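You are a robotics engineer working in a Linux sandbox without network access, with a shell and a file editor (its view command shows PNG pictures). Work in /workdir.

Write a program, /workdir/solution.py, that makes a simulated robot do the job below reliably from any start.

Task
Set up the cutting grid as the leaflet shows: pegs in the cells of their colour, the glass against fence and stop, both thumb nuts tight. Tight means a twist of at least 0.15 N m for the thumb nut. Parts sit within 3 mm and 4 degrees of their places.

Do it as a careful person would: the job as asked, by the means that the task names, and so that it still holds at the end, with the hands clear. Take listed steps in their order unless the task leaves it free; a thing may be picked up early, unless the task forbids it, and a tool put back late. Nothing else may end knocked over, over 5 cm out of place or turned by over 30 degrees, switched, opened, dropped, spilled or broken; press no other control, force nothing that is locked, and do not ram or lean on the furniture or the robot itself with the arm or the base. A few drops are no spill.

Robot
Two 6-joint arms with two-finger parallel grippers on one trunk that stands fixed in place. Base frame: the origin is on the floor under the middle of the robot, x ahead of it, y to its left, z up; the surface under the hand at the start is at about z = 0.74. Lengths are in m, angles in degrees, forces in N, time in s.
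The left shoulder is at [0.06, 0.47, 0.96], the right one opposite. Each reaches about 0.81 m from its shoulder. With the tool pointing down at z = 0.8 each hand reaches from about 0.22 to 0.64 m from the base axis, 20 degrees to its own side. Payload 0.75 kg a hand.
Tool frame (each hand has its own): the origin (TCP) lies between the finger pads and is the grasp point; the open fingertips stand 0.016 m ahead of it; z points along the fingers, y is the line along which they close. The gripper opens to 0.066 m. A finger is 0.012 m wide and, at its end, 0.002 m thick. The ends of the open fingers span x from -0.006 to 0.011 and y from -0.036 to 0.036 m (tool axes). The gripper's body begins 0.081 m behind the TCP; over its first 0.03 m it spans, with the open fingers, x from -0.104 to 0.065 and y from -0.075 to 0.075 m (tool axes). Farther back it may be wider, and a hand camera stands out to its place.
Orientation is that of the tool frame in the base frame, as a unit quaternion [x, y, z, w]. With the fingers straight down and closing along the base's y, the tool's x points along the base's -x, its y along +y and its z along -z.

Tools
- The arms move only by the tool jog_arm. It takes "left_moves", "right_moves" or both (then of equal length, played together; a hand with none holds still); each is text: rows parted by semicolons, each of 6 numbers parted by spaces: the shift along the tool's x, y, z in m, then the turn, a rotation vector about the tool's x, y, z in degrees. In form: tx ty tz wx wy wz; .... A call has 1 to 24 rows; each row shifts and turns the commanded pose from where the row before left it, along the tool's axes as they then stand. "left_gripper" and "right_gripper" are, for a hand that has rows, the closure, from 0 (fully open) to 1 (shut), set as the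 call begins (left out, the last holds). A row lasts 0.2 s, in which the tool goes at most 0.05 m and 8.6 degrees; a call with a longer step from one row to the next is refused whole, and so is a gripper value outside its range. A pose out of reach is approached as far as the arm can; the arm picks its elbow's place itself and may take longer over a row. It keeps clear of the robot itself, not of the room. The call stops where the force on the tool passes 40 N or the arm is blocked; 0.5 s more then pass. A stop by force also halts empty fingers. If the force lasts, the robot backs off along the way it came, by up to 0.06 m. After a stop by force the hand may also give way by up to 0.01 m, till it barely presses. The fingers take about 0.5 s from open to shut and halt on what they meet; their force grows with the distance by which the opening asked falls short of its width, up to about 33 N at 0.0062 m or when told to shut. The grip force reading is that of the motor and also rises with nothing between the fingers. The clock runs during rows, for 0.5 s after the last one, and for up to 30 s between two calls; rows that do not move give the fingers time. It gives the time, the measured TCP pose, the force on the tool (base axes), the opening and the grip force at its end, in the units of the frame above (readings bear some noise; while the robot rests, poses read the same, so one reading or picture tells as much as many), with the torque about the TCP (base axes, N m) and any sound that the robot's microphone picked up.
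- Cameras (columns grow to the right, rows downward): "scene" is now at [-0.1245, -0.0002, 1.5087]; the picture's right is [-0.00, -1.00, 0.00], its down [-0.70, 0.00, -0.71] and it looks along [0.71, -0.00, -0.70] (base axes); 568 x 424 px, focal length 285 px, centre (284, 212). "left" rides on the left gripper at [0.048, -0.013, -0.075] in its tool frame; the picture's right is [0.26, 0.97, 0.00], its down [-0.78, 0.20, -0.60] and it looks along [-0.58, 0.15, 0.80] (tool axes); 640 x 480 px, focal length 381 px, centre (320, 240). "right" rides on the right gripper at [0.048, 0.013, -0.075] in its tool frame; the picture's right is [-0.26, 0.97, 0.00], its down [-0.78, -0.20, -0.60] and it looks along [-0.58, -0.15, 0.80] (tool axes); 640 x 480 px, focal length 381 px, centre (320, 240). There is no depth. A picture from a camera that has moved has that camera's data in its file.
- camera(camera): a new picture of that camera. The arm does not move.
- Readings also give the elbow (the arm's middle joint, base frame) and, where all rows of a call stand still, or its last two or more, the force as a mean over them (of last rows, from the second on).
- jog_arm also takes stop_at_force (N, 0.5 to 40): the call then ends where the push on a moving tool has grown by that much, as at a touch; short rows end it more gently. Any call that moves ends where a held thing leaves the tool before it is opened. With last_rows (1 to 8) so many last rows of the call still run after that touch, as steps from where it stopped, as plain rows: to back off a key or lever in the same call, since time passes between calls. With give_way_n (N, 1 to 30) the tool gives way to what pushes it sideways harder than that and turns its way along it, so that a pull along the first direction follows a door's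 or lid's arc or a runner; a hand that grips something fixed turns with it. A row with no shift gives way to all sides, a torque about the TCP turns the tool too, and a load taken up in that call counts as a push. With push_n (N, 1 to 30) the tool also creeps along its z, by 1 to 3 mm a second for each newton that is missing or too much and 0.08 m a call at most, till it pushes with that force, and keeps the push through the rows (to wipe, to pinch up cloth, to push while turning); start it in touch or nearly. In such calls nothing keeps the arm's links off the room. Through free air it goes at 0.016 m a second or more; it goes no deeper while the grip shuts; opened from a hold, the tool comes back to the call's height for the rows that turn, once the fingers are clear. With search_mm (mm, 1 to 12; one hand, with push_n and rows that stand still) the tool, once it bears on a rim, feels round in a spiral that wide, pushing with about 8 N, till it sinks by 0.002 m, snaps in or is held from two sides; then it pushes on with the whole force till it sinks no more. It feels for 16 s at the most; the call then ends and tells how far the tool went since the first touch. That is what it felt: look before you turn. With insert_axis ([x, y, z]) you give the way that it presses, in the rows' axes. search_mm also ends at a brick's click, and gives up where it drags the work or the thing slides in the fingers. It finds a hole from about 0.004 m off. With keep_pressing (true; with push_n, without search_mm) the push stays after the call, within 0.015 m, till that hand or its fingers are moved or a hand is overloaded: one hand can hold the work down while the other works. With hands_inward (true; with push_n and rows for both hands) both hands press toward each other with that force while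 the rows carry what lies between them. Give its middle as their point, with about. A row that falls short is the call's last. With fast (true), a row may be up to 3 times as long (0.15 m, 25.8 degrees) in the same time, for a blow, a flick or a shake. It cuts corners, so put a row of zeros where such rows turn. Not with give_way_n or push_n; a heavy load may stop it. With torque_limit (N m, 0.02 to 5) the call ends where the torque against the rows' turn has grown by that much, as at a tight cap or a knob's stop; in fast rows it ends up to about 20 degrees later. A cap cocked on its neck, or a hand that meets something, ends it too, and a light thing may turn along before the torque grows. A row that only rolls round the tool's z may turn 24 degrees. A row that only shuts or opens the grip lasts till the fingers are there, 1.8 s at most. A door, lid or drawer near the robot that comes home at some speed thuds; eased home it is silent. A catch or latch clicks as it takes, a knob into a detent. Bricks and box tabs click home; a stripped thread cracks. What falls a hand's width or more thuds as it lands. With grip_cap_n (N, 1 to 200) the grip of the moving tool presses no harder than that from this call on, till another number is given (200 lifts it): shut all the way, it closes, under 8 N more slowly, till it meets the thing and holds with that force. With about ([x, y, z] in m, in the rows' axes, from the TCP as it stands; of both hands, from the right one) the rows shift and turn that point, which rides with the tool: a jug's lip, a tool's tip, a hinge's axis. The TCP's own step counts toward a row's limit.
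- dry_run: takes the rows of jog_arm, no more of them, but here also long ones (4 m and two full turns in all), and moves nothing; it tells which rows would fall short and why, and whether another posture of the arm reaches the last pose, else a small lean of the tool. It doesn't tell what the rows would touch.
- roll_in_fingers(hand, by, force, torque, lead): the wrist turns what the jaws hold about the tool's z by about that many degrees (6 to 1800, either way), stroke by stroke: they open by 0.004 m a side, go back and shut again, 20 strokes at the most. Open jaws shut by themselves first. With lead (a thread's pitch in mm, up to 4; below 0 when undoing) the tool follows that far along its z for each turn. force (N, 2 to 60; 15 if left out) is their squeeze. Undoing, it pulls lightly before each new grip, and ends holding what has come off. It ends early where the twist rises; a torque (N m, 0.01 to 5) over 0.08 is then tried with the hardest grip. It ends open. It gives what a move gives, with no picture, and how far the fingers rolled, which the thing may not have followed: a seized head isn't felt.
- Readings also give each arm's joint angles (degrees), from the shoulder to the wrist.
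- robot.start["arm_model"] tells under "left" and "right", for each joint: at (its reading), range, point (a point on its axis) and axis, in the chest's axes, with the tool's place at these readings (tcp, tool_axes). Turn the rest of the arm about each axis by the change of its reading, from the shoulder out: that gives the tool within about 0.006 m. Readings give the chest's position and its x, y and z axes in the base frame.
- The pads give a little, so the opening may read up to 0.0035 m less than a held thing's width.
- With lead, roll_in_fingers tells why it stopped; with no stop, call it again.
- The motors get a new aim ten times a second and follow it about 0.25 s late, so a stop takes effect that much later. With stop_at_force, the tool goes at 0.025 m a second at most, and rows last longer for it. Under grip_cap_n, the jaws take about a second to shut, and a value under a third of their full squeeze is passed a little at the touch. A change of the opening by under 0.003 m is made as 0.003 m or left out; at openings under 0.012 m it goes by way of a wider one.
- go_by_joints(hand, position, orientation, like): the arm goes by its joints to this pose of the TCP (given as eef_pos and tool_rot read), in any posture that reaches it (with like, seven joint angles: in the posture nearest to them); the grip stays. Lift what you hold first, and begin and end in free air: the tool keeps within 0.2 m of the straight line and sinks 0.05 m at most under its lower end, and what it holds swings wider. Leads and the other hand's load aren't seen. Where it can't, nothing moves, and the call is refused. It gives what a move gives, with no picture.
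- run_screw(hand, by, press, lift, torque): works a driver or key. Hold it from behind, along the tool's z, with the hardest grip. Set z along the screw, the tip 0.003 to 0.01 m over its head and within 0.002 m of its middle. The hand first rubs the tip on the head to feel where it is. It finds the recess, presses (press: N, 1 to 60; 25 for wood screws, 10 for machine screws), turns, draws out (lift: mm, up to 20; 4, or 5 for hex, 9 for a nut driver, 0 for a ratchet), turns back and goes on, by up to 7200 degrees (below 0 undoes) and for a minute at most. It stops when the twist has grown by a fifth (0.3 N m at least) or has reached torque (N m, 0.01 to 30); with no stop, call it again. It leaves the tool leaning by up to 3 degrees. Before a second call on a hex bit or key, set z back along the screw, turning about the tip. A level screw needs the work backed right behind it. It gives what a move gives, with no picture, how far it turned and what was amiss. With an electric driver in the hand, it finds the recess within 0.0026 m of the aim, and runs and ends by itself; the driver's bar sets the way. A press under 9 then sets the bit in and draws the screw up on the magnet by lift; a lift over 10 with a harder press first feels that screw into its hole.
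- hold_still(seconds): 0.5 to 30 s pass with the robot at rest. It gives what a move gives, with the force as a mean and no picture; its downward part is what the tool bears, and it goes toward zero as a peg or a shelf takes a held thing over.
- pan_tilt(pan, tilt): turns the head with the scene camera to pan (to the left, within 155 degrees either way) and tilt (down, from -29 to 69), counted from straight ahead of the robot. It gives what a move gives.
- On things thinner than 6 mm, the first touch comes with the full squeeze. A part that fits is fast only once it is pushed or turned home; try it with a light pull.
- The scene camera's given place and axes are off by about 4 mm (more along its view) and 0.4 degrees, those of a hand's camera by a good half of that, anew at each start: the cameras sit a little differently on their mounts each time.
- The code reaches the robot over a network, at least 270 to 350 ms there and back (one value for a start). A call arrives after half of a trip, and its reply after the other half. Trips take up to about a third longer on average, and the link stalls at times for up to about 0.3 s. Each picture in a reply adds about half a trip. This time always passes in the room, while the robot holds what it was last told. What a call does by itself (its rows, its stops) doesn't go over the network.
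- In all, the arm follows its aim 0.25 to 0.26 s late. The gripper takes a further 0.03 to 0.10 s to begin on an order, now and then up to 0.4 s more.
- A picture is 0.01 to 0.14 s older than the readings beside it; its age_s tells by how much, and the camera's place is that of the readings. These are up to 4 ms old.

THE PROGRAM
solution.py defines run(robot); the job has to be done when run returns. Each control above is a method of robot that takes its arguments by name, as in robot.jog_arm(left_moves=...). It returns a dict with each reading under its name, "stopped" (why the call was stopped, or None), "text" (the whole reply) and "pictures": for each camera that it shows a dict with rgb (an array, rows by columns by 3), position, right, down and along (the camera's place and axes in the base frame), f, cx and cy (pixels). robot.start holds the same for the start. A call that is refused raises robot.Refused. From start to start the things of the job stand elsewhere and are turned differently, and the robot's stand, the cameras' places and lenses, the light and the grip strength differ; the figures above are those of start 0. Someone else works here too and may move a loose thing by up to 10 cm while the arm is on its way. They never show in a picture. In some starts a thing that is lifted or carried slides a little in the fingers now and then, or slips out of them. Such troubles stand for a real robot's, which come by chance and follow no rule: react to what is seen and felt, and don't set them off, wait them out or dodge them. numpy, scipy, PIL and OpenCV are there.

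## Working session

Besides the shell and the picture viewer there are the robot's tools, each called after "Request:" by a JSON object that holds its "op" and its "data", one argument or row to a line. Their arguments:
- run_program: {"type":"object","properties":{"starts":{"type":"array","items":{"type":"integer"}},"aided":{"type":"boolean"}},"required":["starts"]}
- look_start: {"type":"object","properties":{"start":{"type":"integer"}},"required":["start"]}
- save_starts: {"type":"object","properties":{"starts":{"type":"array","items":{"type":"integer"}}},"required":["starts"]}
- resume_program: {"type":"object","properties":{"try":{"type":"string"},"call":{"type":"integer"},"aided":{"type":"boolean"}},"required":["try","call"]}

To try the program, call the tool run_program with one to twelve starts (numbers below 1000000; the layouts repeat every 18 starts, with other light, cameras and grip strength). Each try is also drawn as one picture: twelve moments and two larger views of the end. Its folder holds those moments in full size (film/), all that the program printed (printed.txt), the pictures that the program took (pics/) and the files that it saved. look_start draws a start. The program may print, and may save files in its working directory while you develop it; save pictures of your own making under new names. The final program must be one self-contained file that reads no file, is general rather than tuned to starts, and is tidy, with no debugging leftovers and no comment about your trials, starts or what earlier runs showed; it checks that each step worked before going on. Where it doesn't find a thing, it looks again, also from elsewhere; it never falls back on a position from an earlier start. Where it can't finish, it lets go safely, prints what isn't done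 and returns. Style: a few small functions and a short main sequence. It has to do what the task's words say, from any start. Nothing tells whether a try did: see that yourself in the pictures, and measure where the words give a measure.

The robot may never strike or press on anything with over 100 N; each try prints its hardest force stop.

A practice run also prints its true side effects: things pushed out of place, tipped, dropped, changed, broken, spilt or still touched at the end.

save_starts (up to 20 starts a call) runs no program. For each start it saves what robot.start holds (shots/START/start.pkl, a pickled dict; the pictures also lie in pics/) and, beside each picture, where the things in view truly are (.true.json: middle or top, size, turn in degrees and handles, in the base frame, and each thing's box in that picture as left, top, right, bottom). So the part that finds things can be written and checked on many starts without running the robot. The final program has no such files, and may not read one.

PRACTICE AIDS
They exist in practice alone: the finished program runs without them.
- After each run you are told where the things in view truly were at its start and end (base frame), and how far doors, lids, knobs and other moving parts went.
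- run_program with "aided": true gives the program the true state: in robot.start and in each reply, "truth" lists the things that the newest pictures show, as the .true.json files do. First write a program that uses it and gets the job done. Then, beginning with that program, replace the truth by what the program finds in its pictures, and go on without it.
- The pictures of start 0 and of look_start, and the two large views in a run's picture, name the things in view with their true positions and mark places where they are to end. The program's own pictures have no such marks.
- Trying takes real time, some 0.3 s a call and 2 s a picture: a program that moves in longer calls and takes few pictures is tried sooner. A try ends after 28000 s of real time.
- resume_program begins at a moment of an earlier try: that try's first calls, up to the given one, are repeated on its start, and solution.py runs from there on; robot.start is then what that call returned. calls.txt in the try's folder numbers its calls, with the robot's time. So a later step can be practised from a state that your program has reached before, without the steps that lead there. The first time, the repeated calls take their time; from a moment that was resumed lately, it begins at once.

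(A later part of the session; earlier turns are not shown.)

```bash
cd /workdir/dev; cat x2.py dbg.py devtools.py common.py build.sh lg show.py
```

```text
from dbg import *
from devtools import log,draw
class Bench:
    def __init__(s,robot,cal):
        s.robot=robot; s.arms=[Arm(robot,k) for k in('left','right')]; s.seated=[]
        for a in s.arms: a.go(park_pose(a),within=1); a.reset(park_pose(a))
        s.grid=loadcal(s.arms,cal)
    def solids(s): return [place(s.grid@p,x) for k,p in s.seated for x in SHAPES[k].solids]
    def truth(s):
        for a in s.arms:
            if norm(gap(a.pose,park_pose(a))[:3])>.03: rise(a); a.go(park_pose(a),within=1)
        return [tpose(t) for t in s.robot.camera(camera='scene')['truth'] if t['name'] in NAME]
    def get(s,kind,side=0):
        return max([p for k,p in s.truth() if k==kind and (kind=='glass' or p[2,3]<.742)],key=lambda p:p[1,3]*side)
    def report(s):
        T=s.truth(); g=[p for k,p in T if k=='grid'][0]
        for k,p in T:
            r=inverse(g)@p
            if k!='grid' and (abs(r[:2,3])<GRID_HALF).all(): log('TRUTH',k,r[:3,3]/MM,round(yaw_of(r)/DEG,1))
    def save(s,name):
        r=s.robot; s.robot=None
        for a in s.arms: a.robot=None
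        pickle.dump(s,open(name,'wb')); s.robot=r
        for a in s.arms: a.robot=r
        log('SAVED',name,'t',r.hold_still(seconds=.5)['t'])
def load(robot,name):
    s=pickle.load(open(name,'rb')); s.robot=robot
    for a in s.arms: a.robot=robot
    return s
def choose(b,arm,kind,pose,target):
    if kind=='nut':
        t=30*DEG*np.round((arm.bearing(pose[:3,3])-yaw_of(pose))/(30*DEG))
        return grasp_pose(kind,t),flat(*target[:3,3],arm.bearing((b.grid@target)[:3,3])-yaw_of(b.grid)-t)
    opts=[(grasp_pose(kind,f,0,{'fence':-.014*np.cos(f),'glass':.01*np.cos(t)}.get(kind,0)),target@flat(0,0,0,t)) for f in(0,np.pi) for t in(0,np.pi)]
    G,T=min(opts,key=lambda o:abs(arm.joints(pose@o[0])[5])+abs(arm.joints(b.grid@o[1]@o[0])[5]))
    log('elbows',arm.joints(pose@G)[2]/DEG,arm.joints(b.grid@T@G)[2]/DEG)
    return G,T
def take(b,arm,i,side=0):
    kind,target=PLACES[i]; log('=====',kind)
    for _ in range(3):
        try:
            pose=b.get(kind,side); G,T=choose(b,arm,kind,pose,target); return pick_up(arm,kind,pose,G),T
        except Trouble as e: log('TROUBLE',e); arm.grip(OPEN)
def peg(b,arm,i,side=0):
    held,T=take(b,arm,i,side); insert(b,held,T); let_go(arm,held.width); b.seated.append(PLACES[i])
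def regrid(b):
    g=[p for k,p in b.truth() if k=='grid'][0]
    if norm(gap(g,b.grid)[:3])>.015: b.grid=g
def drag(b,arm,cellturn,to):
    b.truth()
    for _ in range(3):
        try: return slide_grid(b,arm,wall_grasp(*cellturn),np.r_[to-b.grid[:2,3],0])
        except Trouble as e: log('TROUBLE',e); rise(arm); arm.grip(OPEN); regrid(b)
def step(b,arm,i,side=0,fn=None):
    for _ in range(3):
        held,T=take(b,arm,i,side)
        try:
            (fn or insert)(b,held,T); let_go(arm,held.width-.004*(i==4)); b.seated.append(PLACES[i]); return
        except Trouble as e:
            log('TROUBLE',e); rise(arm); arm.go(shifted(held.origin,.03*UP)); lower(arm,held.origin,(.01,.004)); press(arm,held.origin[2,3],arm.force[2]+3); let_go(arm,held.width); regrid(b)
"""dev helpers: keep every view, draw fits"""
import sys,pickle,os; sys.path.insert(0,'/workdir/dev')
import main
from main import *
from PIL import Image
np.set_printoptions(suppress=True,linewidth=200,precision=2)
U=np.array([MM]*3+[DEG]*3)
NAME={'squaring fence':'fence','glass stop':'stop','bar foot':'foot','long teal glass strip':'glass','guide bar':'bar','thumb nut':'nut','waffle cutting grid':'grid','strip rest':'rest','cutting grid leaflet':'leaflet'}
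def tpose(t):
    k=NAME[t['name']]
    return k,flat(*t['centre'][:2],t['foot_top_z'][k=='grid'],(t['yaw']+(90 if k in('stop','bar') else 0))*DEG)
N=[0]
def draw(v,items,name=None,grid=None):
    im=np.clip(v.rgb*1.4,0,255).astype(np.uint8); im[v.hidden>0]//=2; im[v.hidden>0,2]+=40
    def dots(uv,c):
        for p in uv[(np.abs(uv)<2000).all(1)]: cv2.circle(im,tuple(np.int32(p*16)),12,c,-1,cv2.LINE_AA,4)
    if grid is not None: P=place(grid,WALLS); dots(v.pixels(P[v.sees(P)]),(255,0,255))
    for shape,pose,*c in items:
        pts,n,r,rim=shape.edges(v,pose); dots(v.pixels(place(pose,pts)),c[0] if c else (0,255,255))
    if name:
        N[0]+=1; Image.fromarray(im).save('d%03d_%s.jpg'%(N[0],name),quality=90)
    return im
def savecal(arms,grid,path): pickle.dump(([(a.offsets,a.mount,a.play) for a in arms],grid),open(path,'wb'))
def loadcal(arms,path):
    c,grid=pickle.load(open(path,'rb'))
    for a,x in zip(arms,c): a.offsets,a.mount,a.play=x
    return grid
import numpy as np,cv2
from PIL import Image
np.set_printoptions(suppress=True,linewidth=200,precision=2)
N=[0]; ON=[True]
def log(*a):
    if ON[0]: print(*a,file=open('log.txt','a'))
def draw(v,items,name=None,grid=None):
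    if not ON[0]: return
    import main
    im=np.clip(v.rgb*1.4,0,255).astype(np.uint8); im[v.hidden>0]//=2; im[v.hidden>0,2]+=40
    def dots(uv,c):
        for p in uv[(np.abs(uv)<2000).all(1)]: cv2.circle(im,tuple(np.int32(p*16)),12,c,-1,cv2.LINE_AA,4)
    if grid is not None: P=main.place(grid,main.WALLS); dots(v.pixels(P[v.sees(P)]),(255,0,255))
    for shape,pose,*c in items:
        dots(shape.edges(v,pose)[1],c[0] if c else (0,255,255))
    if name:
        N[0]+=1; Image.fromarray(im).save('d%03d_%s.jpg'%(N[0],name),quality=90); log('      [d%03d]'%N[0])
    return im
import json,pickle,numpy as np,cv2
from PIL import Image
from scipy.spatial.transform import Rotation as Rot
def truth(s):
    T={}
    for c in ['scene','left','right']:
        for t in json.load(open(f'/workdir/shots/{s}/pics/000_{c}.true.json'))['things']:
            T[(t['name'],tuple(t['centre']))]=t
    return list(T.values())
def start(s): return pickle.load(open(f'/workdir/shots/{s}/start.pkl','rb'))
def proj(p,X):
    d=np.asarray(X,float)-p['position']
    z=d@p['along']
    return np.stack([p['cx']+p['f']*(d@p['right'])/z,p['cy']+p['f']*(d@p['down'])/z],-1)
def Rz(a): return Rot.from_euler('z',a,degrees=True).as_matrix()
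def loadpic(path):
    p=json.load(open(path.replace('.png','.json')))
    for k in('position','right','down','along'): p[k]=np.array(p[k])
    p['rgb']=np.array(Image.open(path).convert('RGB'))
    return p
def sheet(ims,cols,path):
    h=max(i.shape[0] for i in ims); w=max(i.shape[1] for i in ims)
    rows=(len(ims)+cols-1)//cols
    S=np.zeros((rows*h,cols*w,3),np.uint8)
    for k,i in enumerate(ims): S[k//cols*h:k//cols*h+i.shape[0],k%cols*w:k%cols*w+i.shape[1]]=i
    Image.fromarray(S).save(path)
def replay(arm,path,width=.066):
    p=loadpic(path)
    class R:
        def camera(s,camera): return {'pictures':{camera:p}}
    arm.robot=R(); arm.width=width; return arm.look()
#!/bin/bash
# builds dev/main.py (with #DEV lines); "final" also writes a clean /workdir/solution.py
cd /workdir/dev; cat src/*.py > main.py
if [ "$1" = final ]; then grep -v '#DEV$' main.py > /workdir/solution.py; fi
#!/bin/bash
# lg RUN [start]: print the dev log
grep -v '^      \[d' /workdir/runs/$1_start${2:-*}/log.txt | cut -c1-${W:-180}
import sys,glob; sys.path.insert(0,'/workdir/dev')
from common import *
d=sorted(glob.glob('/workdir/runs/%s_*'%sys.argv[1]))[-1]; sc=float(sys.argv[2]); ims=[]
for a in sys.argv[3:]:
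    for f in sorted(glob.glob(d+'/d%03d_*.jpg'%int(a)) if a.isdigit() else glob.glob(d+'/'+a)):
        im=cv2.resize(np.array(Image.open(f).convert('RGB')),None,fx=sc,fy=sc,interpolation=cv2.INTER_AREA); cv2.putText(im,f.split('/')[-1][:-4],(4,im.shape[0]-6),0,.5,(255,255,0)); ims.append(im)
sheet(ims,min(len(ims),max(1,int(1950/ims[0].shape[1]))),'/workdir/dev/v.png')
```

Request:
{"op": "resume_program", "data": {
  "try": "039_start4",
  "call": 231,
  "aided": true
}}

```text
start 4: the program crashed; ended at 1331 s after 427 calls; force stops 0; side effects: none; picture: runs/040_start4/film.png
truly, at the start (base frame, m): waffle cutting grid middle [0.402, -0.096, 0.748], turned -94.0 degrees; squaring fence middle [0.443, 0.325, 0.752], turned 139.0 degrees; glass stop middle [0.46, 0.143, 0.753], turned -167.0 degrees; bar foot middle [0.37, 0.182, 0.757], turned -91.0 degrees; bar foot middle [0.31, -0.416, 0.757], turned -27.0 degrees; long teal glass strip middle [0.556, 0.21, 0.759], turned -90.0 degrees; guide bar middle [0.54, -0.361, 0.747], turned 28.0 degrees; thumb nut middle [0.433, -0.283, 0.748], turned -176.0 degrees; thumb nut middle [0.326, -0.297, 0.748], turned 140.0 degrees; strip rest middle [0.556, 0.21, 0.749], turned -90.0 degrees
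truly, at the end (base frame, m): waffle cutting grid middle [0.342, -0.064, 0.748], turned -91.0 degrees; squaring fence middle [0.298, 0.018, 0.758], turned 89.0 degrees; glass stop middle [0.344, 0.053, 0.759], turned -91.0 degrees; bar foot middle [0.261, -0.062, 0.763], turned -91.0 degrees; bar foot middle [0.423, -0.065, 0.763], turned 88.0 degrees; long teal glass strip middle [0.333, -0.044, 0.757], turned -92.0 degrees; guide bar middle [0.341, -0.064, 0.767], turned 88.0 degrees; thumb nut middle [0.423, -0.065, 0.782], turned 149.0 degrees; thumb nut middle [0.092, -0.138, 0.054], turned 42.0 degrees
Traceback (most recent call last):
  File "solution.py", line 8, in run
    step(b,R,6,1,screw); step(b,R,7,-1,screw); b.report()
                         ~~~~^^^^^^^^^^^^^^^^
  File "/workdir/dev/x2.py", line 56, in step
    held,T=take(b,arm,i,side)
    ^^^^^^
TypeError: cannot unpack non-iterable NoneType object
```

```bash
cd /workdir; W=150 dev/lg 040; ls runs/040_start4
```

```text
===== glass
elbows 42.34276305522811 68.42026613406364
  locate glass 0.86 0.63 [-3.32 -5.8  -0.   -0.    0.   -1.6 ]
  locate glass 1.0 0.99 [ 1.29 -0.81 -0.    0.    0.    0.24]
   press -0.1 [-4.3  2.7  3.4]
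  at grasp [-1.33 -0.03  0.4   0.21  0.44  0.3 ] [-4.3  2.7  3.4]
  gripped glass 0.0493 [ 0.   -1.62  0.    0.63  0.   -0.34] row 0.23803402630390855
  in hand glass 0.0493 -0.12
  in hand glass 0.0493 -0.91
   grid fit 172 172 misfit 0.0 [-0.1 -0.7  0.4 -0.1 -0.1 -0. ]
  miss [ 0.57  0.85 37.18  0.15 -0.31 -0.14] [-2.   2.8  1.8]
  in hand glass 0.0493 0.01
   grid fit 260 261 misfit 0.0 [ 0.  -0.  -0.2 -0.   0.  -0. ]
  miss [-1.06 -1.3   4.86 -0.03  0.16 -0.12] [-4.9  7.1  2.5]
  in hand glass 0.0493 -0.0
   grid fit 250 251 misfit 0.0 [ 0.  -0.2 -0.1  0.   0.   0. ]
  miss [ 4.28  3.2   7.47  0.48 -0.54 -0.01] [  8.7 -12.6  -5.3]
  in hand glass 0.0493 0.05
   grid fit 261 261 misfit 0.0 [-0.2  0.2  0.1 -0.   0.  -0. ]
  miss [0.68 0.81 6.52 0.05 0.19 0.01] [ 4.1 -5.9 -5.1]
  in hand glass 0.0493 0.08
   grid fit 279 280 misfit 0.0 [-0.  -0.1  0.1  0.  -0.   0. ]
  miss [-0.9  -0.82  6.97 -0.39  0.6   0.09] [ 2.2 -1.5 -3.2]
   press 5.7 [ 2.1 -5.   0. ]
   press 5.6 [ 1.5 -2.1  1.1]
   press 5.3 [-0.2  0.8  1. ]
   press 5.2 [0.3 0.3 3.7]
   press 3.9 [-0.5 -0.8  3.2]
   press 0.2 [-1.7  2.6  5.6]
  in hand glass 0.0493 -0.72
   grid fit 249 249 misfit 0.0 [ 0.2 -0.   0.   0.   0.  -0. ]
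  miss [ 2.87  1.31  1.59  0.27 -0.42  0.07] [-1.7  2.6  5.6]
TRUTH fence [-81.25 -43.42 -10.  ] 179.0
TRUTH stop [-118.03    0.94  -10.  ] 89.0
TRUTH foot [ -1.6  -80.04 -10.  ] -1.0
TRUTH foot [  0.57  82.02 -10.  ] 180.0
TRUTH glass [-19.86  -8.35   0.  ] -1.0
SAVED s2.pkl t 527.1
   grid fit 637 637 misfit 0.0 [-0.3  0.6  0.   0.1  0.   0.1]
   grid fit 346 359 misfit 0.0 [ 0.7 -0.7 -0.7 -0.2 -0.  -0.1]
  over cell [ 0.78  1.19 11.36  0.4  -0.04  0.31] [1.  0.1 2.6]
   press 7.7 [-0.4 -0.5  4.4]
   press 5.2 [-0.2  0.4  3.7]
   press 1.3 [-0.1 -0.7  4.8]
   press 0.9 [ 0.7 -0.6  4. ]
   press 0.1 [-0.2 -2.1  7.1]
  in cell [ 0.34  0.98  0.08  0.54 -0.03  0.3 ] [-0.2 -2.1  7.1]
  walls 0.0203 [ 1.14  0.87 -0.22  0.54  0.01  0.15] [-0.4 -1.5  6.6]
  slid 0.0203 [ 2.62  2.4   0.94  0.29 -0.33  0.36] [  7.4   8.5 -10.5]
   grid fit 571 571 misfit 0.0 [-1.3  1.6 -0.1  0.1  0.1  0.6]
===== bar
elbows 71.33879685872392 72.1308251158806
  locate bar 0.86 0.87 [ -2.8 -24.1   0.    0.   -0.   -1.4]
  locate bar 0.78 1.0 [-8.06 14.76  0.   -0.   -0.   -0.19]
   press -0.3 [-2.8 -1.6  3. ]
  at grasp [-1.51  0.35  0.22  0.25  0.59  0.24] [-2.8 -1.6  3. ]
  gripped bar 0.0238 [ 0.   -1.55  0.    0.48 -0.   -0.22] row 2.3264072185264704
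  in hand bar 0.0238 0.2
  in hand bar 0.0238 -0.11
   grid fit 113 126 misfit 0.0 [ 0.2 -0.2  0.2 -0.  -0.1 -0.1]
  miss [ 0.48 -1.15 31.38 -0.33  0.09  0.08] [ -8.2 -12.7  -0.3]
  in hand bar 0.0238 -0.11
   grid fit 75 115 misfit 0.0 [ 0.1  0.2  0.1 -0.   0.1 -0.1]
  miss [ 0.95 -0.2   6.62  0.01 -0.24  0.09] [0.9 1.  2.2]
  in hand bar 0.0238 -0.07
   grid fit 76 120 misfit 0.0 [-0.1  0.  -0.1  0.1 -0.  -0. ]
  miss [-0.42 -0.58  2.5   0.23  0.16 -0.07] [ 0.  -0.3  0.9]
  in hand bar 0.0238 -0.07
   grid fit 72 102 misfit 0.0 [ 0.  -0.1 -0.1 -0.   0.  -0. ]
  miss [-0.08 -0.91  2.06  0.19  0.12 -0.06] [-1.6 -1.3  1. ]
  in hand bar 0.0238 -0.1
   grid fit 63 82 misfit 0.0 [-0.2  0.1 -0.1  0.  -0.   0. ]
  miss [ 0.96  0.39  1.35  0.51 -0.13 -0.1 ] [-0.8 -2.4  0.5]
   press 14.8 [1.6 1.1 3.7]
   press 13.5 [ 0.2 -0.1  7.9]
   circled [-0.91 -0.7  11.64 -0.32  0.66  0.31] [ 0.1 -0.7  6.4]
   circled [-0.9   0.06  9.85 -0.06  0.79 -0.05] [1.5 2.2 3. ]
   press 9.7 [1.7 1.1 3.4]
   press 5.8 [0.7 1.3 2.8]
   press 2.8 [1.1 1.1 2.1]
   press 2.1 [1.7 0.9 4.1]
   press 0.5 [-0.4 -2.5  5.6]
  in hand bar 0.0238 -4.19
TROUBLE the bar has slipped in the fingers
   press 1.3 [-0.8 -1.3  2.7]
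   press 1.1 [-4.4 -1.6  3.8]
   press 0.9 [-3.2 -0.9  4. ]
   press -0.1 [-4.  -1.7  4.7]
===== bar
elbows 71.96905419285211 72.19186396890429
  locate bar 0.93 0.98 [-10.95  -7.36   0.     0.    -0.    -0.93]
  locate bar 0.99 1.0 [ 0.2  -1.33  0.   -0.   -0.   -0.22]
   press -0.1 [-5.8 -1.5  3.4]
  at grasp [-0.32 -0.29  0.42  0.14  0.24  0.03] [-5.8 -1.5  3.4]
  gripped bar 0.0238 [ 0.   -0.3   0.    0.15 -0.   -0.16] row 2.650198639229038
  in hand bar 0.0238 -0.1
  in hand bar 0.0238 -0.3
   grid fit 118 120 misfit 0.0 [ 0.2  0.1  0.2 -0.  -0.   0.1]
  miss [-0.48  0.17 34.36 -0.14  0.   -0.26] [ -8.2 -12.8  -0.6]
  in hand bar 0.0238 -0.35
   grid fit 70 102 misfit 0.0 [-0.1 -0.2 -0.3 -0.   0.1 -0.1]
  miss [-1.   -0.36  7.22  0.27  0.32  0.24] [1.9 2.5 2.6]
  in hand bar 0.0238 -0.36
   grid fit 64 90 misfit 0.0 [ 0.1  0.2  0.2  0.  -0.   0. ]
  miss [-0.38 -0.65  1.66  0.35 -0.03  0.1 ] [1.5 2.8 3. ]
  in hand bar 0.0238 -0.31
   grid fit 66 98 misfit 0.0 [-0.2  0.   0.   0.   0.  -0. ]
  miss [ 0.07 -0.79  1.04  0.33 -0.14  0.15] [-1.5 -1.9  1.2]
  in hand bar 0.0238 -0.29
   grid fit 77 116 misfit 0.0 [ 0.2 -0.1  0.  -0.  -0.  -0. ]
  miss [ 0.96 -1.11  0.55  0.27 -0.39 -0.18] [-4.7 -6.3  0. ]
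   press 13.8 [-0.7 -1.4  2.6]
   press 10.7 [-1.7 -1.8  2. ]
   press 8.1 [-2.1 -2.7  2.5]
   press 4.6 [-1.7 -2.2  2.9]
   press 2.1 [0.8 2.8 2.4]
   press 1.7 [0.8 0.8 4. ]
   press 0.6 [0.9 1.5 3.4]
   press 0.2 [ 0.3 -0.3  7.6]
  in hand bar 0.0238 -4.73
TROUBLE the bar has slipped in the fingers
   press 2.4 [-0.9 -0.2  2.7]
   press 1.6 [-1.4  0.3  3.4]
   press 1.4 [-3.6 -0.9  3.9]
   press 0.3 [-2.8 -0.9  5.1]
===== bar
elbows 71.82465268572217 72.10074550013425
  locate bar 0.9 0.98 [-10.01  -8.16   0.     0.    -0.    -1.25]
  locate bar 1.0 1.0 [-0.17 -1.45  0.   -0.   -0.   -0.2 ]
   press 0.7 [-2.3  0.2  3.6]
   press -1.0 [-6.5 -1.4  3.2]
  at grasp [-1.31 -1.74 -0.47 -0.21  0.33 -0.01] [-6.5 -1.4  3.2]
  gripped bar 0.0238 [ 0.   -2.03  0.    0.52  0.    0.  ] row 2.407039843503011
  in hand bar 0.0238 -0.09
  in hand bar 0.0238 -0.29
   grid fit 113 114 misfit 0.0 [ 0.1  0.  -0.2 -0.  -0.1  0.1]
  miss [-1.47  1.28 34.18  0.08  0.21 -0.17] [ -7.7 -12.3  -0.3]
  in hand bar 0.0238 -0.3
   grid fit 66 96 misfit 0.0 [-0.   0.  -0.  -0.   0.1 -0.1]
  miss [-0.52 -0.22  4.38  0.05 -0.02  0.18] [-3.1 -5.6  0.3]
  in hand bar 0.0238 -0.3
   grid fit 66 93 misfit 0.0 [-0.2 -0.1  0.   0.  -0.   0. ]
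  miss [-0.29 -0.42  3.7   0.04 -0.15  0.22] [-0.8 -2.4  1.6]
  in hand bar 0.0238 -0.27
   grid fit 63 90 misfit 0.0 [-0.1  0.  -0.   0.  -0.   0. ]
  miss [ 0.03 -0.71  1.72 -0.07 -0.28  0.22] [-1.3 -1.3  2.8]
  in hand bar 0.0238 -0.3
   grid fit 63 83 misfit 0.0 [-0.  -0.   0.3 -0.  -0.  -0. ]
  miss [ 0.97  0.78  0.99  0.34 -0.52 -0.35] [-1.9 -4.6  2.2]
   press 14.3 [-0.5 -0.6  2.6]
   press 10.5 [-0.6 -1.8  2.3]
   press 8.6 [0.7 1.2 3. ]
   press 5.4 [-0.1  1.   2.5]
   press 2.2 [1.3 0.3 2.7]
   press 0.5 [ 1.  -0.1  3.1]
   press 0.2 [ 0.9 -0.9  4. ]
  in hand bar 0.0238 -3.11
   grid fit 60 80 misfit 0.0 [-0.1 -0.4 -0.4  0.  -0.1  0. ]
  miss [-0.97  1.07 -1.52  0.35 -0.14 -0.08] [ 0.9 -0.9  4. ]
TRUTH fence [-80.22 -45.41 -10.  ] 180.0
TRUTH stop [-117.     -1.04  -10.  ] 90.0
TRUTH foot [  0.41 -81.01 -10.  ] 0.0
TRUTH foot [ -0.41  81.01 -10.  ] 180.0
TRUTH glass [-19.84  -9.35   0.  ] 0.0
TRUTH bar [-0.98 -1.02  4.  ] -89.0
SAVED s3.pkl t 844.6
===== nut
  locate nut 0.58 0.71 [-9.51 -4.56  0.   -0.    0.   13.46]
  locate nut 0.96 0.86 [ 0.09  0.1   0.    0.   -0.   -0.09]
   press 1.2 [1.  0.4 3.9]
   press -0.3 [0.7 0.1 3.4]
  at grasp [-0.07 -0.07  0.16 -0.13 -0.34  0.13] [0.7 0.1 3.4]
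  cross grip True 0.027
  gripped nut 0.027 [ 0.  -0.2  0.   0.   0.   0. ] row -0.2054530693589489
  hole [-0.08 -0.38  3.97] 0.67
  hole [ 0.06 -0.41  3.97] 0.52
   grid fit 150 150 misfit 0.0 [ 0.3  0.4  0.1 -0.  -0.1  0.1]
  miss [-0.68 -0.24 35.08 -0.25 -0.1  -0.23] [-11.  -15.1  -0.7]
  hole [-0.06 -0.34  3.97] 0.61
   grid fit 101 103 misfit 0.0 [-0.2  0.2 -0.1 -0.  -0.  -0. ]
  miss [-0.44  0.59  6.11  0.41  0.19 -0.03] [3.  3.8 3.2]
  hole [ 0.08 -0.41  3.97] 0.65
   grid fit 101 103 misfit 0.0 [ 0.   0.1  0.1 -0.   0.  -0. ]
  miss [-0.65 -0.37  0.05  0.11  0.02  0.14] [-1.8 -3.4  2.6]
  hole [ 0.06 -0.51  3.97] 0.66
   grid fit 100 102 misfit 0.0 [-0.   0.1  0.2  0.  -0.   0. ]
  miss [-0.27  0.21 -0.22  0.29 -0.2   0.07] [-3.4 -3.4  2.2]
   press 2.3 [-2.  -3.7  3.3]
   press 1.4 [-6.6 -7.8  5.6]
   press 1.3 [-6.  -8.2  4.7]
   press 0.9 [3.1 1.2 8.1]
  on stud -2.0509374009254344 [3.1 1.2 8.1]
   press 0.6 [-3.1 -3.   7.9]
  on stud -2.440469814235624 [-3.1 -3.   7.9]
  started -2.5380066373071886 [ 5.   7.2 10. ] 0.027
  stroke True 240 [ 0.39 -0.68  4.31] 0.0255 0.02
  stroke True 240 [ 0.48 -1.37  4.07] 0.0252 0.01
  stroke True 239 [-0.21 -1.47  3.17] 0.027 0.05
  stroke True 240 [ 0.45 -1.43  3.24] 0.0267 0.01
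  stroke True 240 [ 0.11 -0.89  2.67] 0.0252 0.01
  stroke True 240 [ 0.56 -1.43  2.24] 0.0255 0.03
  stroke True 240 [ 0.01 -1.83  1.77] 0.027 0.01
  stroke True 239 [ 0.17 -1.43  1.9 ] 0.0255 0.06
  stroke False 201 [ 0.08 -1.47  1.59] 0.0252 -0.17
  twists [0.22, 0.28, 0.38] 0.0252 2.7734116153240596
  twists [0.1, 0.31, 0.38] 0.0252 2.463865398022974
  twists [0.08, 0.18, 0.33] 0.0252 2.15570234954195
===== nut
  locate nut 0.52 0.68 [-10.    -3.2    0.     0.     0.    13.92]
  locate nut 0.98 0.98 [ 0.15 -0.73  0.   -0.   -0.    0.27]
   press 1.0 [2.3 2.6 4.6]
   press -0.3 [1.8 0.9 6. ]
  at grasp [-0.3  -0.4   0.18 -0.07 -0.18 -0.05] [1.8 0.9 6. ]
  cross grip False 0.027
  cross grip True 0.027
  gripped nut 0.027 [0.  0.6 0.  0.  0.  0. ] row 4.118411201851231
  hole [-0.75 -0.38  3.68] 1.08
  hole [-0.63 -0.45  3.69] 0.87
   grid fit 66 106 misfit 0.0 [-37.9 -53.9  -0.2   0.1   0.3  -0.4]
  miss [-55.47  34.48  34.6    0.22   0.26   0.6 ] [-0.1 -1.5 -4.2]
  hole [-0.7  -0.4   3.69] 1.14
   grid fit 57 87 misfit 1.0 [-0.1  0.1 -0.2 -0.1 -0.1 -0.1]
  miss [-1.65  0.97  8.01  0.01  0.48  0.12] [ -3.8 -10.    3.3]
  hole [-0.58 -0.45  3.69] 1.15
   grid fit 54 98 misfit 1.0 [-0.   0.1  0.1 -0.   0.1 -0. ]
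  miss [-1.42 -0.43  3.75 -0.39  0.1  -0.2 ] [-1.7 -7.3  1.4]
  hole [-0.65 -0.4   3.69] 1.16
   grid fit 57 101 misfit 1.0 [-0.1  0.   0.2 -0.1  0.  -0. ]
  miss [-1.45 -0.52  3.32 -0.4   0.05 -0.11] [-0.3 -2.2  3.9]
  hole [-0.72 -0.4   3.69] 1.16
   grid fit 59 105 misfit 1.0 [-0.3  0.1 -0.  -0.   0.   0. ]
  miss [-1.48 -0.82  3.   -0.4   0.02 -0.08] [-2.1 -2.   3.6]
   press 5.7 [-0.9 -1.8  2.8]
   press 5.3 [-2.3 -6.3  1.3]
   press 4.9 [-2.  -6.6  1.5]
   press 4.9 [-2.9 -5.3  1.4]
   press 4.9 [-1.6 -4.9  1.5]
   press 4.9 [-1.6 -4.8  1.7]
   press 4.8 [-1.2 -4.5  2. ]
   press 4.8 [-1.1 -4.2  1.6]
   press 4.7 [-0.8 -3.6  1. ]
   press 4.7 [-1.4 -4.   2.5]
   press 4.6 [-0.1 -3.2  1.9]
   press 4.5 [-1.1 -3.8  1.4]
  on stud 1.5376212656112997 [-1.1 -3.8  1.4]
   press 4.3 [-0.7 -1.2  1.5]
   press 4.2 [-0.9 -1.5  2.8]
   press 4.1 [-0.8 -1.7  0.6]
   press 4.0 [ 0.1 -0.7  1.7]
   press 3.9 [-0.3 -0.9  2. ]
   press 3.5 [-0.5 -1.9  2.5]
   press 3.4 [-0.4 -1.1  2.2]
   press 3.3 [-1.2 -1.   1.5]
   press 3.2 [-0.8 -2.   1.2]
   press 3.1 [-1.  -1.9  0.9]
   press 3.1 [-0.6 -1.1  1.9]
   press 3.0 [ 0.  -1.3  1.4]
  on stud 0.010491183676908378 [ 0.  -1.3  1.4]
  started -0.1317906088736942 [0.9 1.8 1.8] 0.027
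TROUBLE the nut got out of the fingers
   press 0.8 [2.2 0.6 5.3]
   press 0.3 [2.6 0.6 5.2]
===== nut
  locate nut 0.05 0.64 [-13.5  -13.41   0.     0.     0.    -7.5 ]
TROUBLE the nut is not where it was seen
  locate nut 0.09 0.26 [ -6.17  26.58   0.    -0.    -0.   -13.31]
TROUBLE the nut is not where it was seen
  locate nut 0.06 0.67 [-13.52 -14.33   0.    -0.     0.     2.9 ]
TROUBLE the nut is not where it was seen
calls.txt
d001_loc_glass.jpg
d002_loc_glass.jpg
d003_grip_glass.jpg
d004_watch_glass.jpg
d005_watch_glass.jpg
d006_watch_glass.jpg
d007_watch_glass.jpg
d008_watch_glass.jpg
d009_watch_glass.jpg
d010_grid.jpg
d011_walls.jpg
d012_grid.jpg
d013_loc_bar.jpg
d014_loc_bar.jpg
d015_grip_bar.jpg
d016_watch_bar.jpg
d017_watch_bar.jpg
d018_watch_bar.jpg
d019_watch_bar.jpg
d020_watch_bar.jpg
d021_slid_bar.jpg
d022_loc_bar.jpg
d023_loc_bar.jpg
d024_grip_bar.jpg
d025_watch_bar.jpg
d026_watch_bar.jpg
d027_watch_bar.jpg
d028_watch_bar.jpg
d029_watch_bar.jpg
d030_slid_bar.jpg
d031_loc_bar.jpg
d032_loc_bar.jpg
d033_grip_bar.jpg
d034_watch_bar.jpg
d035_watch_bar.jpg
d036_watch_bar.jpg
d037_watch_bar.jpg
d038_watch_bar.jpg
d039_watch_bar.jpg
d040_loc_nut.jpg
d041_loc_nut.jpg
d042_grip_nut.jpg
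d043_watch_nut.jpg
d044_watch_nut.jpg
d045_watch_nut.jpg
d046_watch_nut.jpg
d047_loc_nut.jpg
d048_loc_nut.jpg
d049_grip_nut.jpg
d050_watch_nut.jpg
d051_watch_nut.jpg
d052_watch_nut.jpg
d053_watch_nut.jpg
d054_watch_nut.jpg
d055_loc_nut.jpg
d056_loc_nut.jpg
d057_loc_nut.jpg
film
film.png
jog.txt
log.txt
pics
printed.txt
s2.pkl
s3.pkl
solution.py
```

```bash
cd /workdir/dev; python show.py 040 1 50 43 21 8 9 39
```

```text
(no output)
```

View /workdir/dev/v.png

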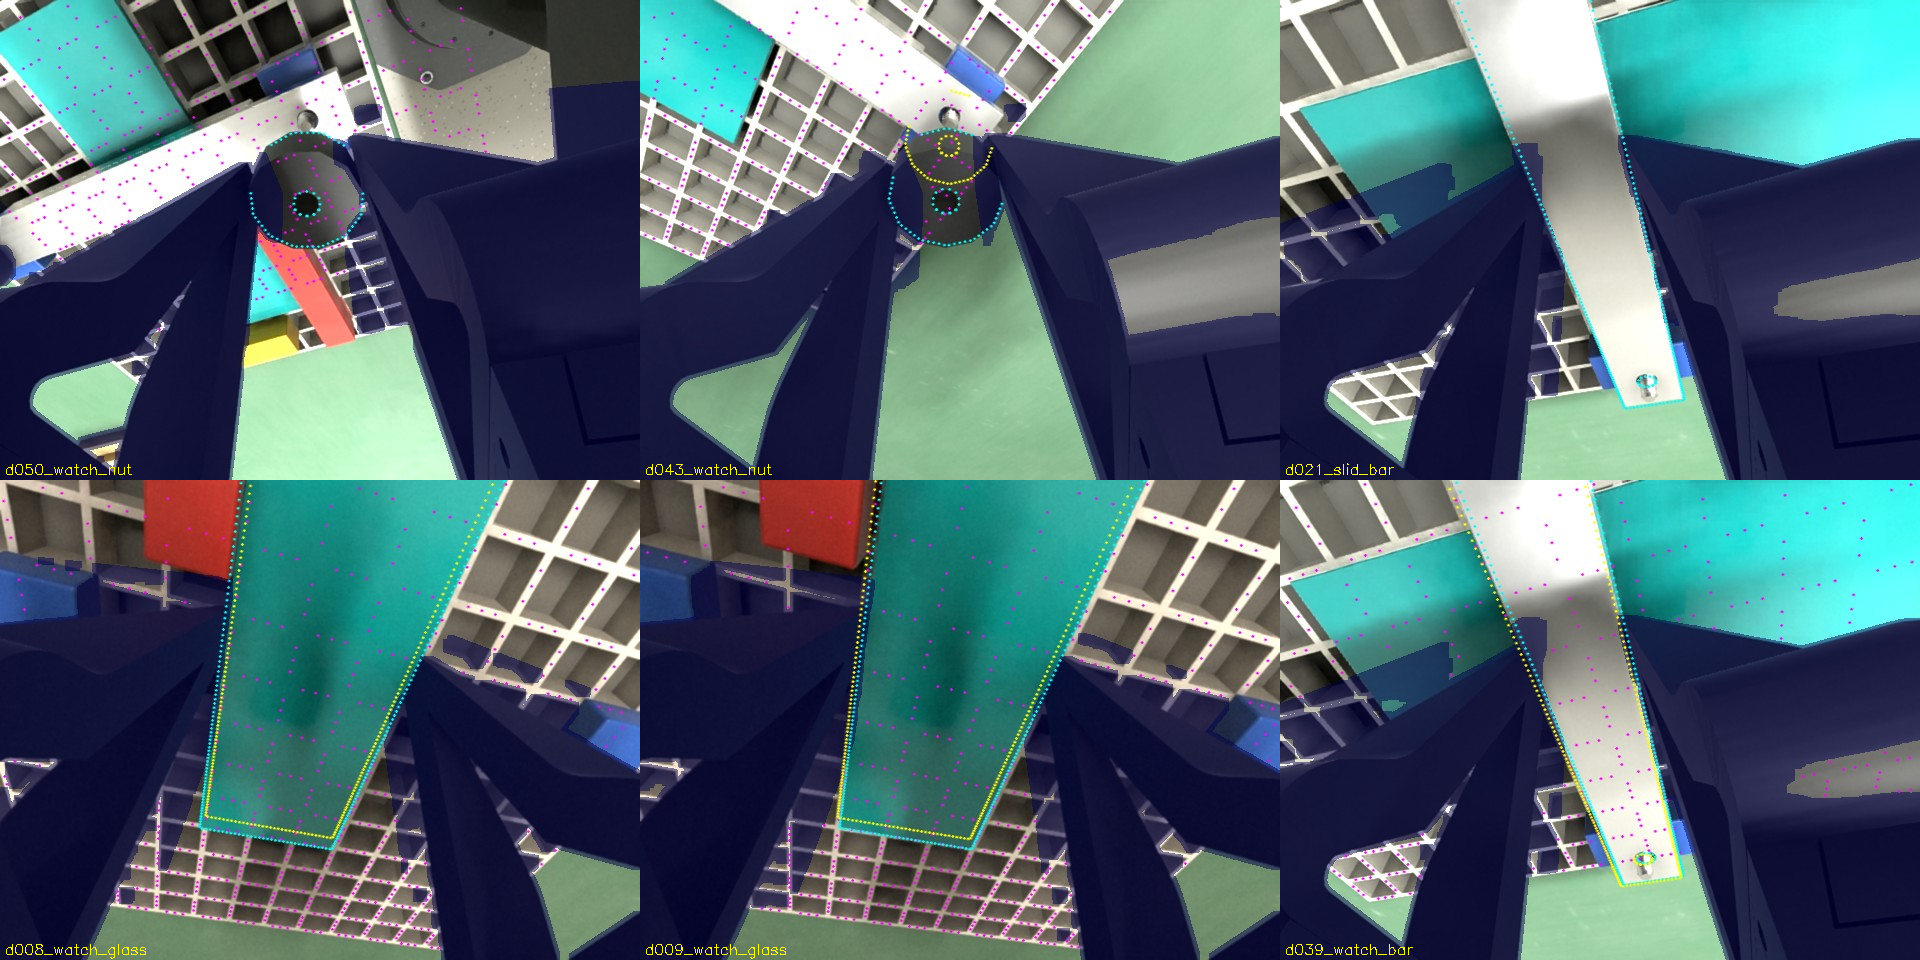

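```bash
cd /workdir; grep -n '' runs/040_start4/jog.txt | sed -n '8,32p' | cut -c1-200; echo; tail -52 runs/040_start4/jog.txt | head -24 | cut -c1-200
```

```text
8:left 3 aim [-28.44  68.02  40.44  -0.64  71.98  56.17] lag [-0.04 -0.34 -0.55 -0.37 -0.02  0.  ] [552.4 193.4 773.7] [-4.3  2.7  3.4] -0.04 0.0661 {} None []
9:left 6 aim [-28.44  68.02  40.44  -0.64  71.98  56.17] lag [-0.04 -0.61 -0.11 -0.31 -0.45 -0.02] [552.3 193.3 773.3] [-17.4   8.7   3.1] -0.02 0.0493 {'left_gripper': 1.0} None []
10:left 7 aim [-28.44  63.29  38.92  -0.64  75.73  56.17] lag [-0.03 -3.1  -0.9  -0.29  0.43 -0.01] [552.7 192.9 799.2] [ 1.3 -1.3 -7.1] -0.02 0.0493 {} None []
11:left 6 aim [-28.44  60.35  36.72  -0.64  80.39  56.17] lag [-0.01 -3.32 -0.48 -0.38 -0.11  0.07] [553.5 192.4 839.4] [-1.7  1.4 -8.1] -0.01 0.0493 {} None []
12:left 13 aim [-56.77  49.83  63.51  -0.64  63.74  29.23] lag [-0.09 -2.   -0.66 -0.11  0.21  0.13] [334.4  36.  817.8] [ 6.5 -8.3 -2.3] 0.02 0.0493 {} None []
13:left 4 aim [-56.56  52.45  63.56  -0.15  64.07  29.51] lag [ 0.09 -0.35 -0.55  0.03  0.31 -0.11] [334.   39.2 809.4] [-2.   2.8  1.8] 0.11 0.0493 {} None []
14:left 6 aim [-56.82  54.41  64.06  -0.15  61.41  29.2 ] lag [-0.17 -0.36 -0.28 -0.03  0.08 -0.32] [335.   37.9 790.8] [ 1.2 -2.   3. ] 0.0 0.0493 {} None []
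15:left 5 aim [-56.9   55.43  64.64  -0.15  60.12  29.  ] lag [-0.09 -0.47 -0.54 -0.09  0.04 -0.34] [331.7  40.9 776.9] [-4.9  7.1  2.5] 0.01 0.0493 {} None []
16:left 5 aim [-56.95  52.07  66.66  -0.15  58.56  29.  ] lag [-0.04 -2.88 -0.06 -0.18 -0.14 -0.1 ] [330.1  41.9 778.5] [  8.7 -12.6  -5.3] 0.0 0.0493 {} None []
17:left 5 aim [-56.95  52.59  66.66  -0.22  59.69  29.02] lag [-0.07 -2.3  -0.42 -0.16  0.49 -0.15] [328.1  45.2 777.5] [ 4.1 -5.9 -5.1] -0.01 0.0493 {} None []
18:left 4 aim [-56.95  52.98  66.66  -0.37  59.97  29.11] lag [-0.04 -1.85 -0.44 -0.28  0.15  0.11] [326.7  46.8 777.8] [ 2.2 -1.5 -3.2] -0.05 0.0493 {} None []
19:left 4 aim [-56.95  53.29  66.73  -0.37  59.59  29.11] lag [-0.02 -1.52 -0.36 -0.34 -0.04  0.17] [327.1  46.1 778.2] [ 2.1 -5.   0. ] -0.05 0.0493 {} None []
20:left 4 aim [-56.95  53.59  66.79  -0.37  59.22  29.11] lag [ 0.   -1.23 -0.27 -0.28 -0.17  0.16] [327.3  45.1 778.1] [ 1.5 -2.1  1.1] -0.01 0.0493 {} None []
21:left 4 aim [-56.95  53.91  66.85  -0.37  58.85  29.12] lag [-0.   -0.93 -0.25 -0.24 -0.13  0.14] [327.9  44.1 777.8] [-0.2  0.8  1. ] -0.03 0.0493 {} None []
22:left 4 aim [-56.95  54.22  66.9   -0.38  58.49  29.12] lag [-0.02 -0.59 -0.28 -0.25  0.03  0.12] [328.8  43.  777.7] [0.3 0.3 3.7] -0.06 0.0493 {} None []
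23:left 4 aim [-56.95  54.54  66.95  -0.38  58.12  29.12] lag [-0.03 -0.41 -0.25 -0.15 -0.04  0.06] [328.9  42.5 776.4] [-0.5 -0.8  3.2] -0.03 0.0493 {} None []
24:left 4 aim [-56.95  54.83  66.98  -0.38  57.79  29.13] lag [-0.   -0.5  -0.29 -0.21 -0.16  0.13] [328.3  43.3 772.7] [-1.7  2.6  5.6] -0.02 0.0493 {} None []
25:left 5 aim [-56.95  54.83  66.98  -0.38  57.79  29.13] lag [-0.07 -0.49 -0.27 -0.28  0.03 -0.06] [329.4  43.  772.9] [ 1.5 -2.3  6.4] -0.05 0.0574 {'left_gripper': 0.13181818181818206} None []
26:left 7 aim [-56.95  45.58  64.49  -0.38  66.52  29.13] lag [-0.04 -2.96 -0.43 -0.23 -0.1  -0.05] [329.6  42.  843.3] [-0.9  1.9 -6.1] -0.06 0.0571 {} None []
27:left 4 aim [-56.95  45.58  64.49  -0.38  66.52  29.13] lag [ 0.01 -2.84 -0.41 -0.29 -0.03  0.03] [329.7  41.2 844.5] [ 2.2 -2.8 -4.3] -0.04 0.0661 {'left_gripper': 0.0} None []
28:left 19 aim [ 24.21 -15.21 113.06  -0.52  79.86  17.44] lag [ 0.12  0.25 -0.86 -0.23  0.06  0.17] [ 265.   557.7 1009.7] [-4.9 -2.9 -5.6] -0.01 0.0661 {} None []
29:right 21 aim [62.2  25.53 94.75 -1.64 54.54  6.22] lag [ 0.04 -0.16 -0.97  0.14  0.35 -0.42] [ 251.3 -130.   880.7] [ -4.  -10.4  -1.2] -0.02 0.0661 {} None []
30:right 4 aim [62.2  25.53 94.75 -1.64 54.54  6.22] lag [-0.06 -0.22 -0.78  0.13  0.23 -0.25] [ 251.  -129.1  881.1] [-2.4 -7.6 -1. ] -0.07 0.0339 {'right_gripper': 0.48484848484848486} None []
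31:right 24 aim [ 52.22  39.99  93.13  29.66  25.09 -60.1 ] lag [-0.16 -0.16 -1.07  0.05 -0.01 -0.01] [323.6 -66.9 804.4] [-6.6 -7.8  3.7] 0.14 0.0339 {} None []
32:right 5 aim [ 52.15  42.03  93.52  31.51  23.31 -62.27] lag [ 0.01 -0.36 -0.43 -0.31 -0.4   0.51] [325.2 -66.8 789.1] [-2.7 -3.5  3.8] 0.18 0.0339 {} None []

right 23 aim [67.85 41.68 98.78 -2.09 38.09 -9.66] lag [ 0.34  6.61 -0.51  0.2  -4.37  0.96] [ 219.  -116.4  802. ] [-1.  -2.8  2.5] 0.06 0.027 {} None []
right 10 aim [67.85 41.68 98.78 -2.09 38.09 80.34] lag [ 0.34  6.63 -0.55  0.18 -4.19 83.12] [ 219.1 -116.   802. ] [ 0.  -2.2  2.9] 0.04 0.027 {} None []
right 4 aim [67.51 35.45 99.4  -2.29 41.8  -2.75] lag [-0.01  0.39  0.06 -0.02 -0.45  0.01] [ 219.  -116.   801.9] [-0.7 -1.2  1.5] 0.0 0.027 {} None []
right 4 aim [67.51 35.85 99.47 -2.31 41.33 -2.72] lag [-0.01  0.78  0.13 -0.04 -0.91  0.04] [ 219.  -116.   801.8] [-0.9 -1.5  2.8] 0.02 0.027 {} None []
right 4 aim [67.51 36.25 99.53 -2.33 40.87 -2.7 ] lag [-0.03  1.17  0.18 -0.06 -1.35  0.05] [ 218.9 -116.   801.7] [-0.8 -1.7  0.6] 0.02 0.027 {} None []
right 4 aim [67.51 36.64 99.59 -2.36 40.43 -2.67] lag [-0.03  1.55  0.23 -0.08 -1.77  0.08] [ 218.9 -116.   801.6] [ 0.1 -0.7  1.7] 0.03 0.027 {} None []
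right 4 aim [67.51 37.02 99.64 -2.38 40.   -2.64] lag [-0.06  1.85  0.4  -0.05 -2.41  0.04] [ 218.8 -116.   801.5] [-0.3 -0.9  2. ] 0.01 0.027 {} None []
right 4 aim [67.51 37.4  99.68 -2.4  39.58 -2.61] lag [-0.06  2.18  0.43 -0.07 -2.77  0.07] [ 218.8 -116.   801.1] [-0.5 -1.9  2.5] 0.04 0.027 {} None []
right 4 aim [67.51 37.75 99.71 -2.42 39.2  -2.59] lag [-0.05  2.52  0.44 -0.09 -3.12  0.1 ] [ 218.8 -116.1  801. ] [-0.4 -1.1  2.2] 0.0 0.027 {} None []
right 4 aim [67.51 38.08 99.74 -2.44 38.84 -2.56] lag [-0.07  2.85  0.46 -0.1  -3.46  0.1 ] [ 218.7 -116.1  800.9] [-1.2 -1.   1.5] 0.0 0.027 {} None []
right 4 aim [67.51 38.41 99.77 -2.45 38.48 -2.54] lag [-0.07  3.16  0.48 -0.12 -3.8   0.13] [ 218.7 -116.1  800.8] [-0.8 -2.   1.2] 0.02 0.027 {} None []
right 4 aim [67.51 38.73 99.79 -2.47 38.14 -2.52] lag [-0.07  3.47  0.5  -0.14 -4.12  0.15] [ 218.7 -116.1  800.7] [-1.  -1.9  0.9] -0.02 0.027 {} None []
right 4 aim [67.51 39.04 99.81 -2.49 37.82 -2.49] lag [-0.07  3.78  0.52 -0.16 -4.45  0.17] [ 218.7 -116.1  800.7] [-0.6 -1.1  1.9] 0.01 0.027 {} None []
right 4 aim [67.51 39.35 99.82 -2.51 37.49 -2.47] lag [-0.08  4.08  0.52 -0.18 -4.76  0.18] [ 218.6 -116.1  800.6] [ 0.  -1.3  1.4] 0.02 0.027 {} None []
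right 23 aim [67.51 39.35 99.82 -2.51 37.49 -2.47] lag [-0.03  4.04  0.61  0.12 -3.28 -0.34] [ 221.9 -111.4  800.7] [0.8 2.3 0.4] -0.01 0.027 {} None []
right 10 aim [67.51 39.35 99.82 -2.51 37.49 87.53] lag [-0.03  4.03  0.57  0.12 -3.32 -0.01] [ 221.7 -111.8  800.5] [0.9 1.8 1.8] -0.06 0.027 {} None []
right 12 aim [67.51 36.78 99.61 -2.36 40.28 87.34] lag [ 0.    2.27  0.42 -0.16 -2.99  0.08] [ 218.6 -116.8  806.3] [-0.1  0.1 -6.5] 0.07 0.027 {} None []
right 3 aim [67.51 36.78 99.61 -2.36 40.28 87.34] lag [ 0.    2.33  0.53 -0.1  -3.38  0.05] [ 218.6 -117.3  807.1] [-1.7 -2.1 -6.2] -0.03 0.036 {'right_gripper': 0.4545454545454546} None ['heard: thud
right 11 aim [  67.51   36.78   99.61   -2.36   40.28 -152.66] lag [ 0.07  2.4   0.63 -0.23 -3.44 -0.35] [ 218.9 -116.7  808. ] [ 0.5  2.6 -5.6] 0.01 0.036 {} None []
right 4 aim [  67.51   36.78   99.61   -2.36   40.28 -152.66] lag [ 0.11  2.43  0.71  0.1  -3.47  0.08] [ 220.2 -116.6  808.5] [ 1.2  0.9 -5.2] -0.01 0.0 {'right_gripper': 1.0} None []
right 6 aim [  67.51   29.81   96.22   -2.36   49.02 -152.66] lag [ 0.05  1.79  1.04 -0.15 -3.29  0.21] [ 222.8 -108.5  867.1] [-0.8 -1.4 -6.4] 0.02 0.0 {} None []
right 29 aim [ 35.14  25.39 119.83  -2.    31.04 -13.1 ] lag [-4.67  5.48  2.24 -1.86 -6.4  16.84] [ 301.5 -274.5  827.6] [2.4 3.4 2.1] 0.07 0.0 {} None []
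right 29 aim [ 35.14  25.39 119.83  -2.    31.04 -13.1 ] lag [ 0.11  5.01  0.98 -2.36 -4.33  2.15] [ 313.8 -296.2  820.7] [1.8 0.8 4.1] -0.02 0.0 {} None []
right 6 aim [ 35.37  27.45 120.11  -2.18  31.04 -13.1 ] lag [ 0.19  5.21  0.75 -2.02 -4.23  1.8 ] [ 307.1 -301.1  809.1] [2.9 0.9 4.7] -0.04 0.0 {} None []
```

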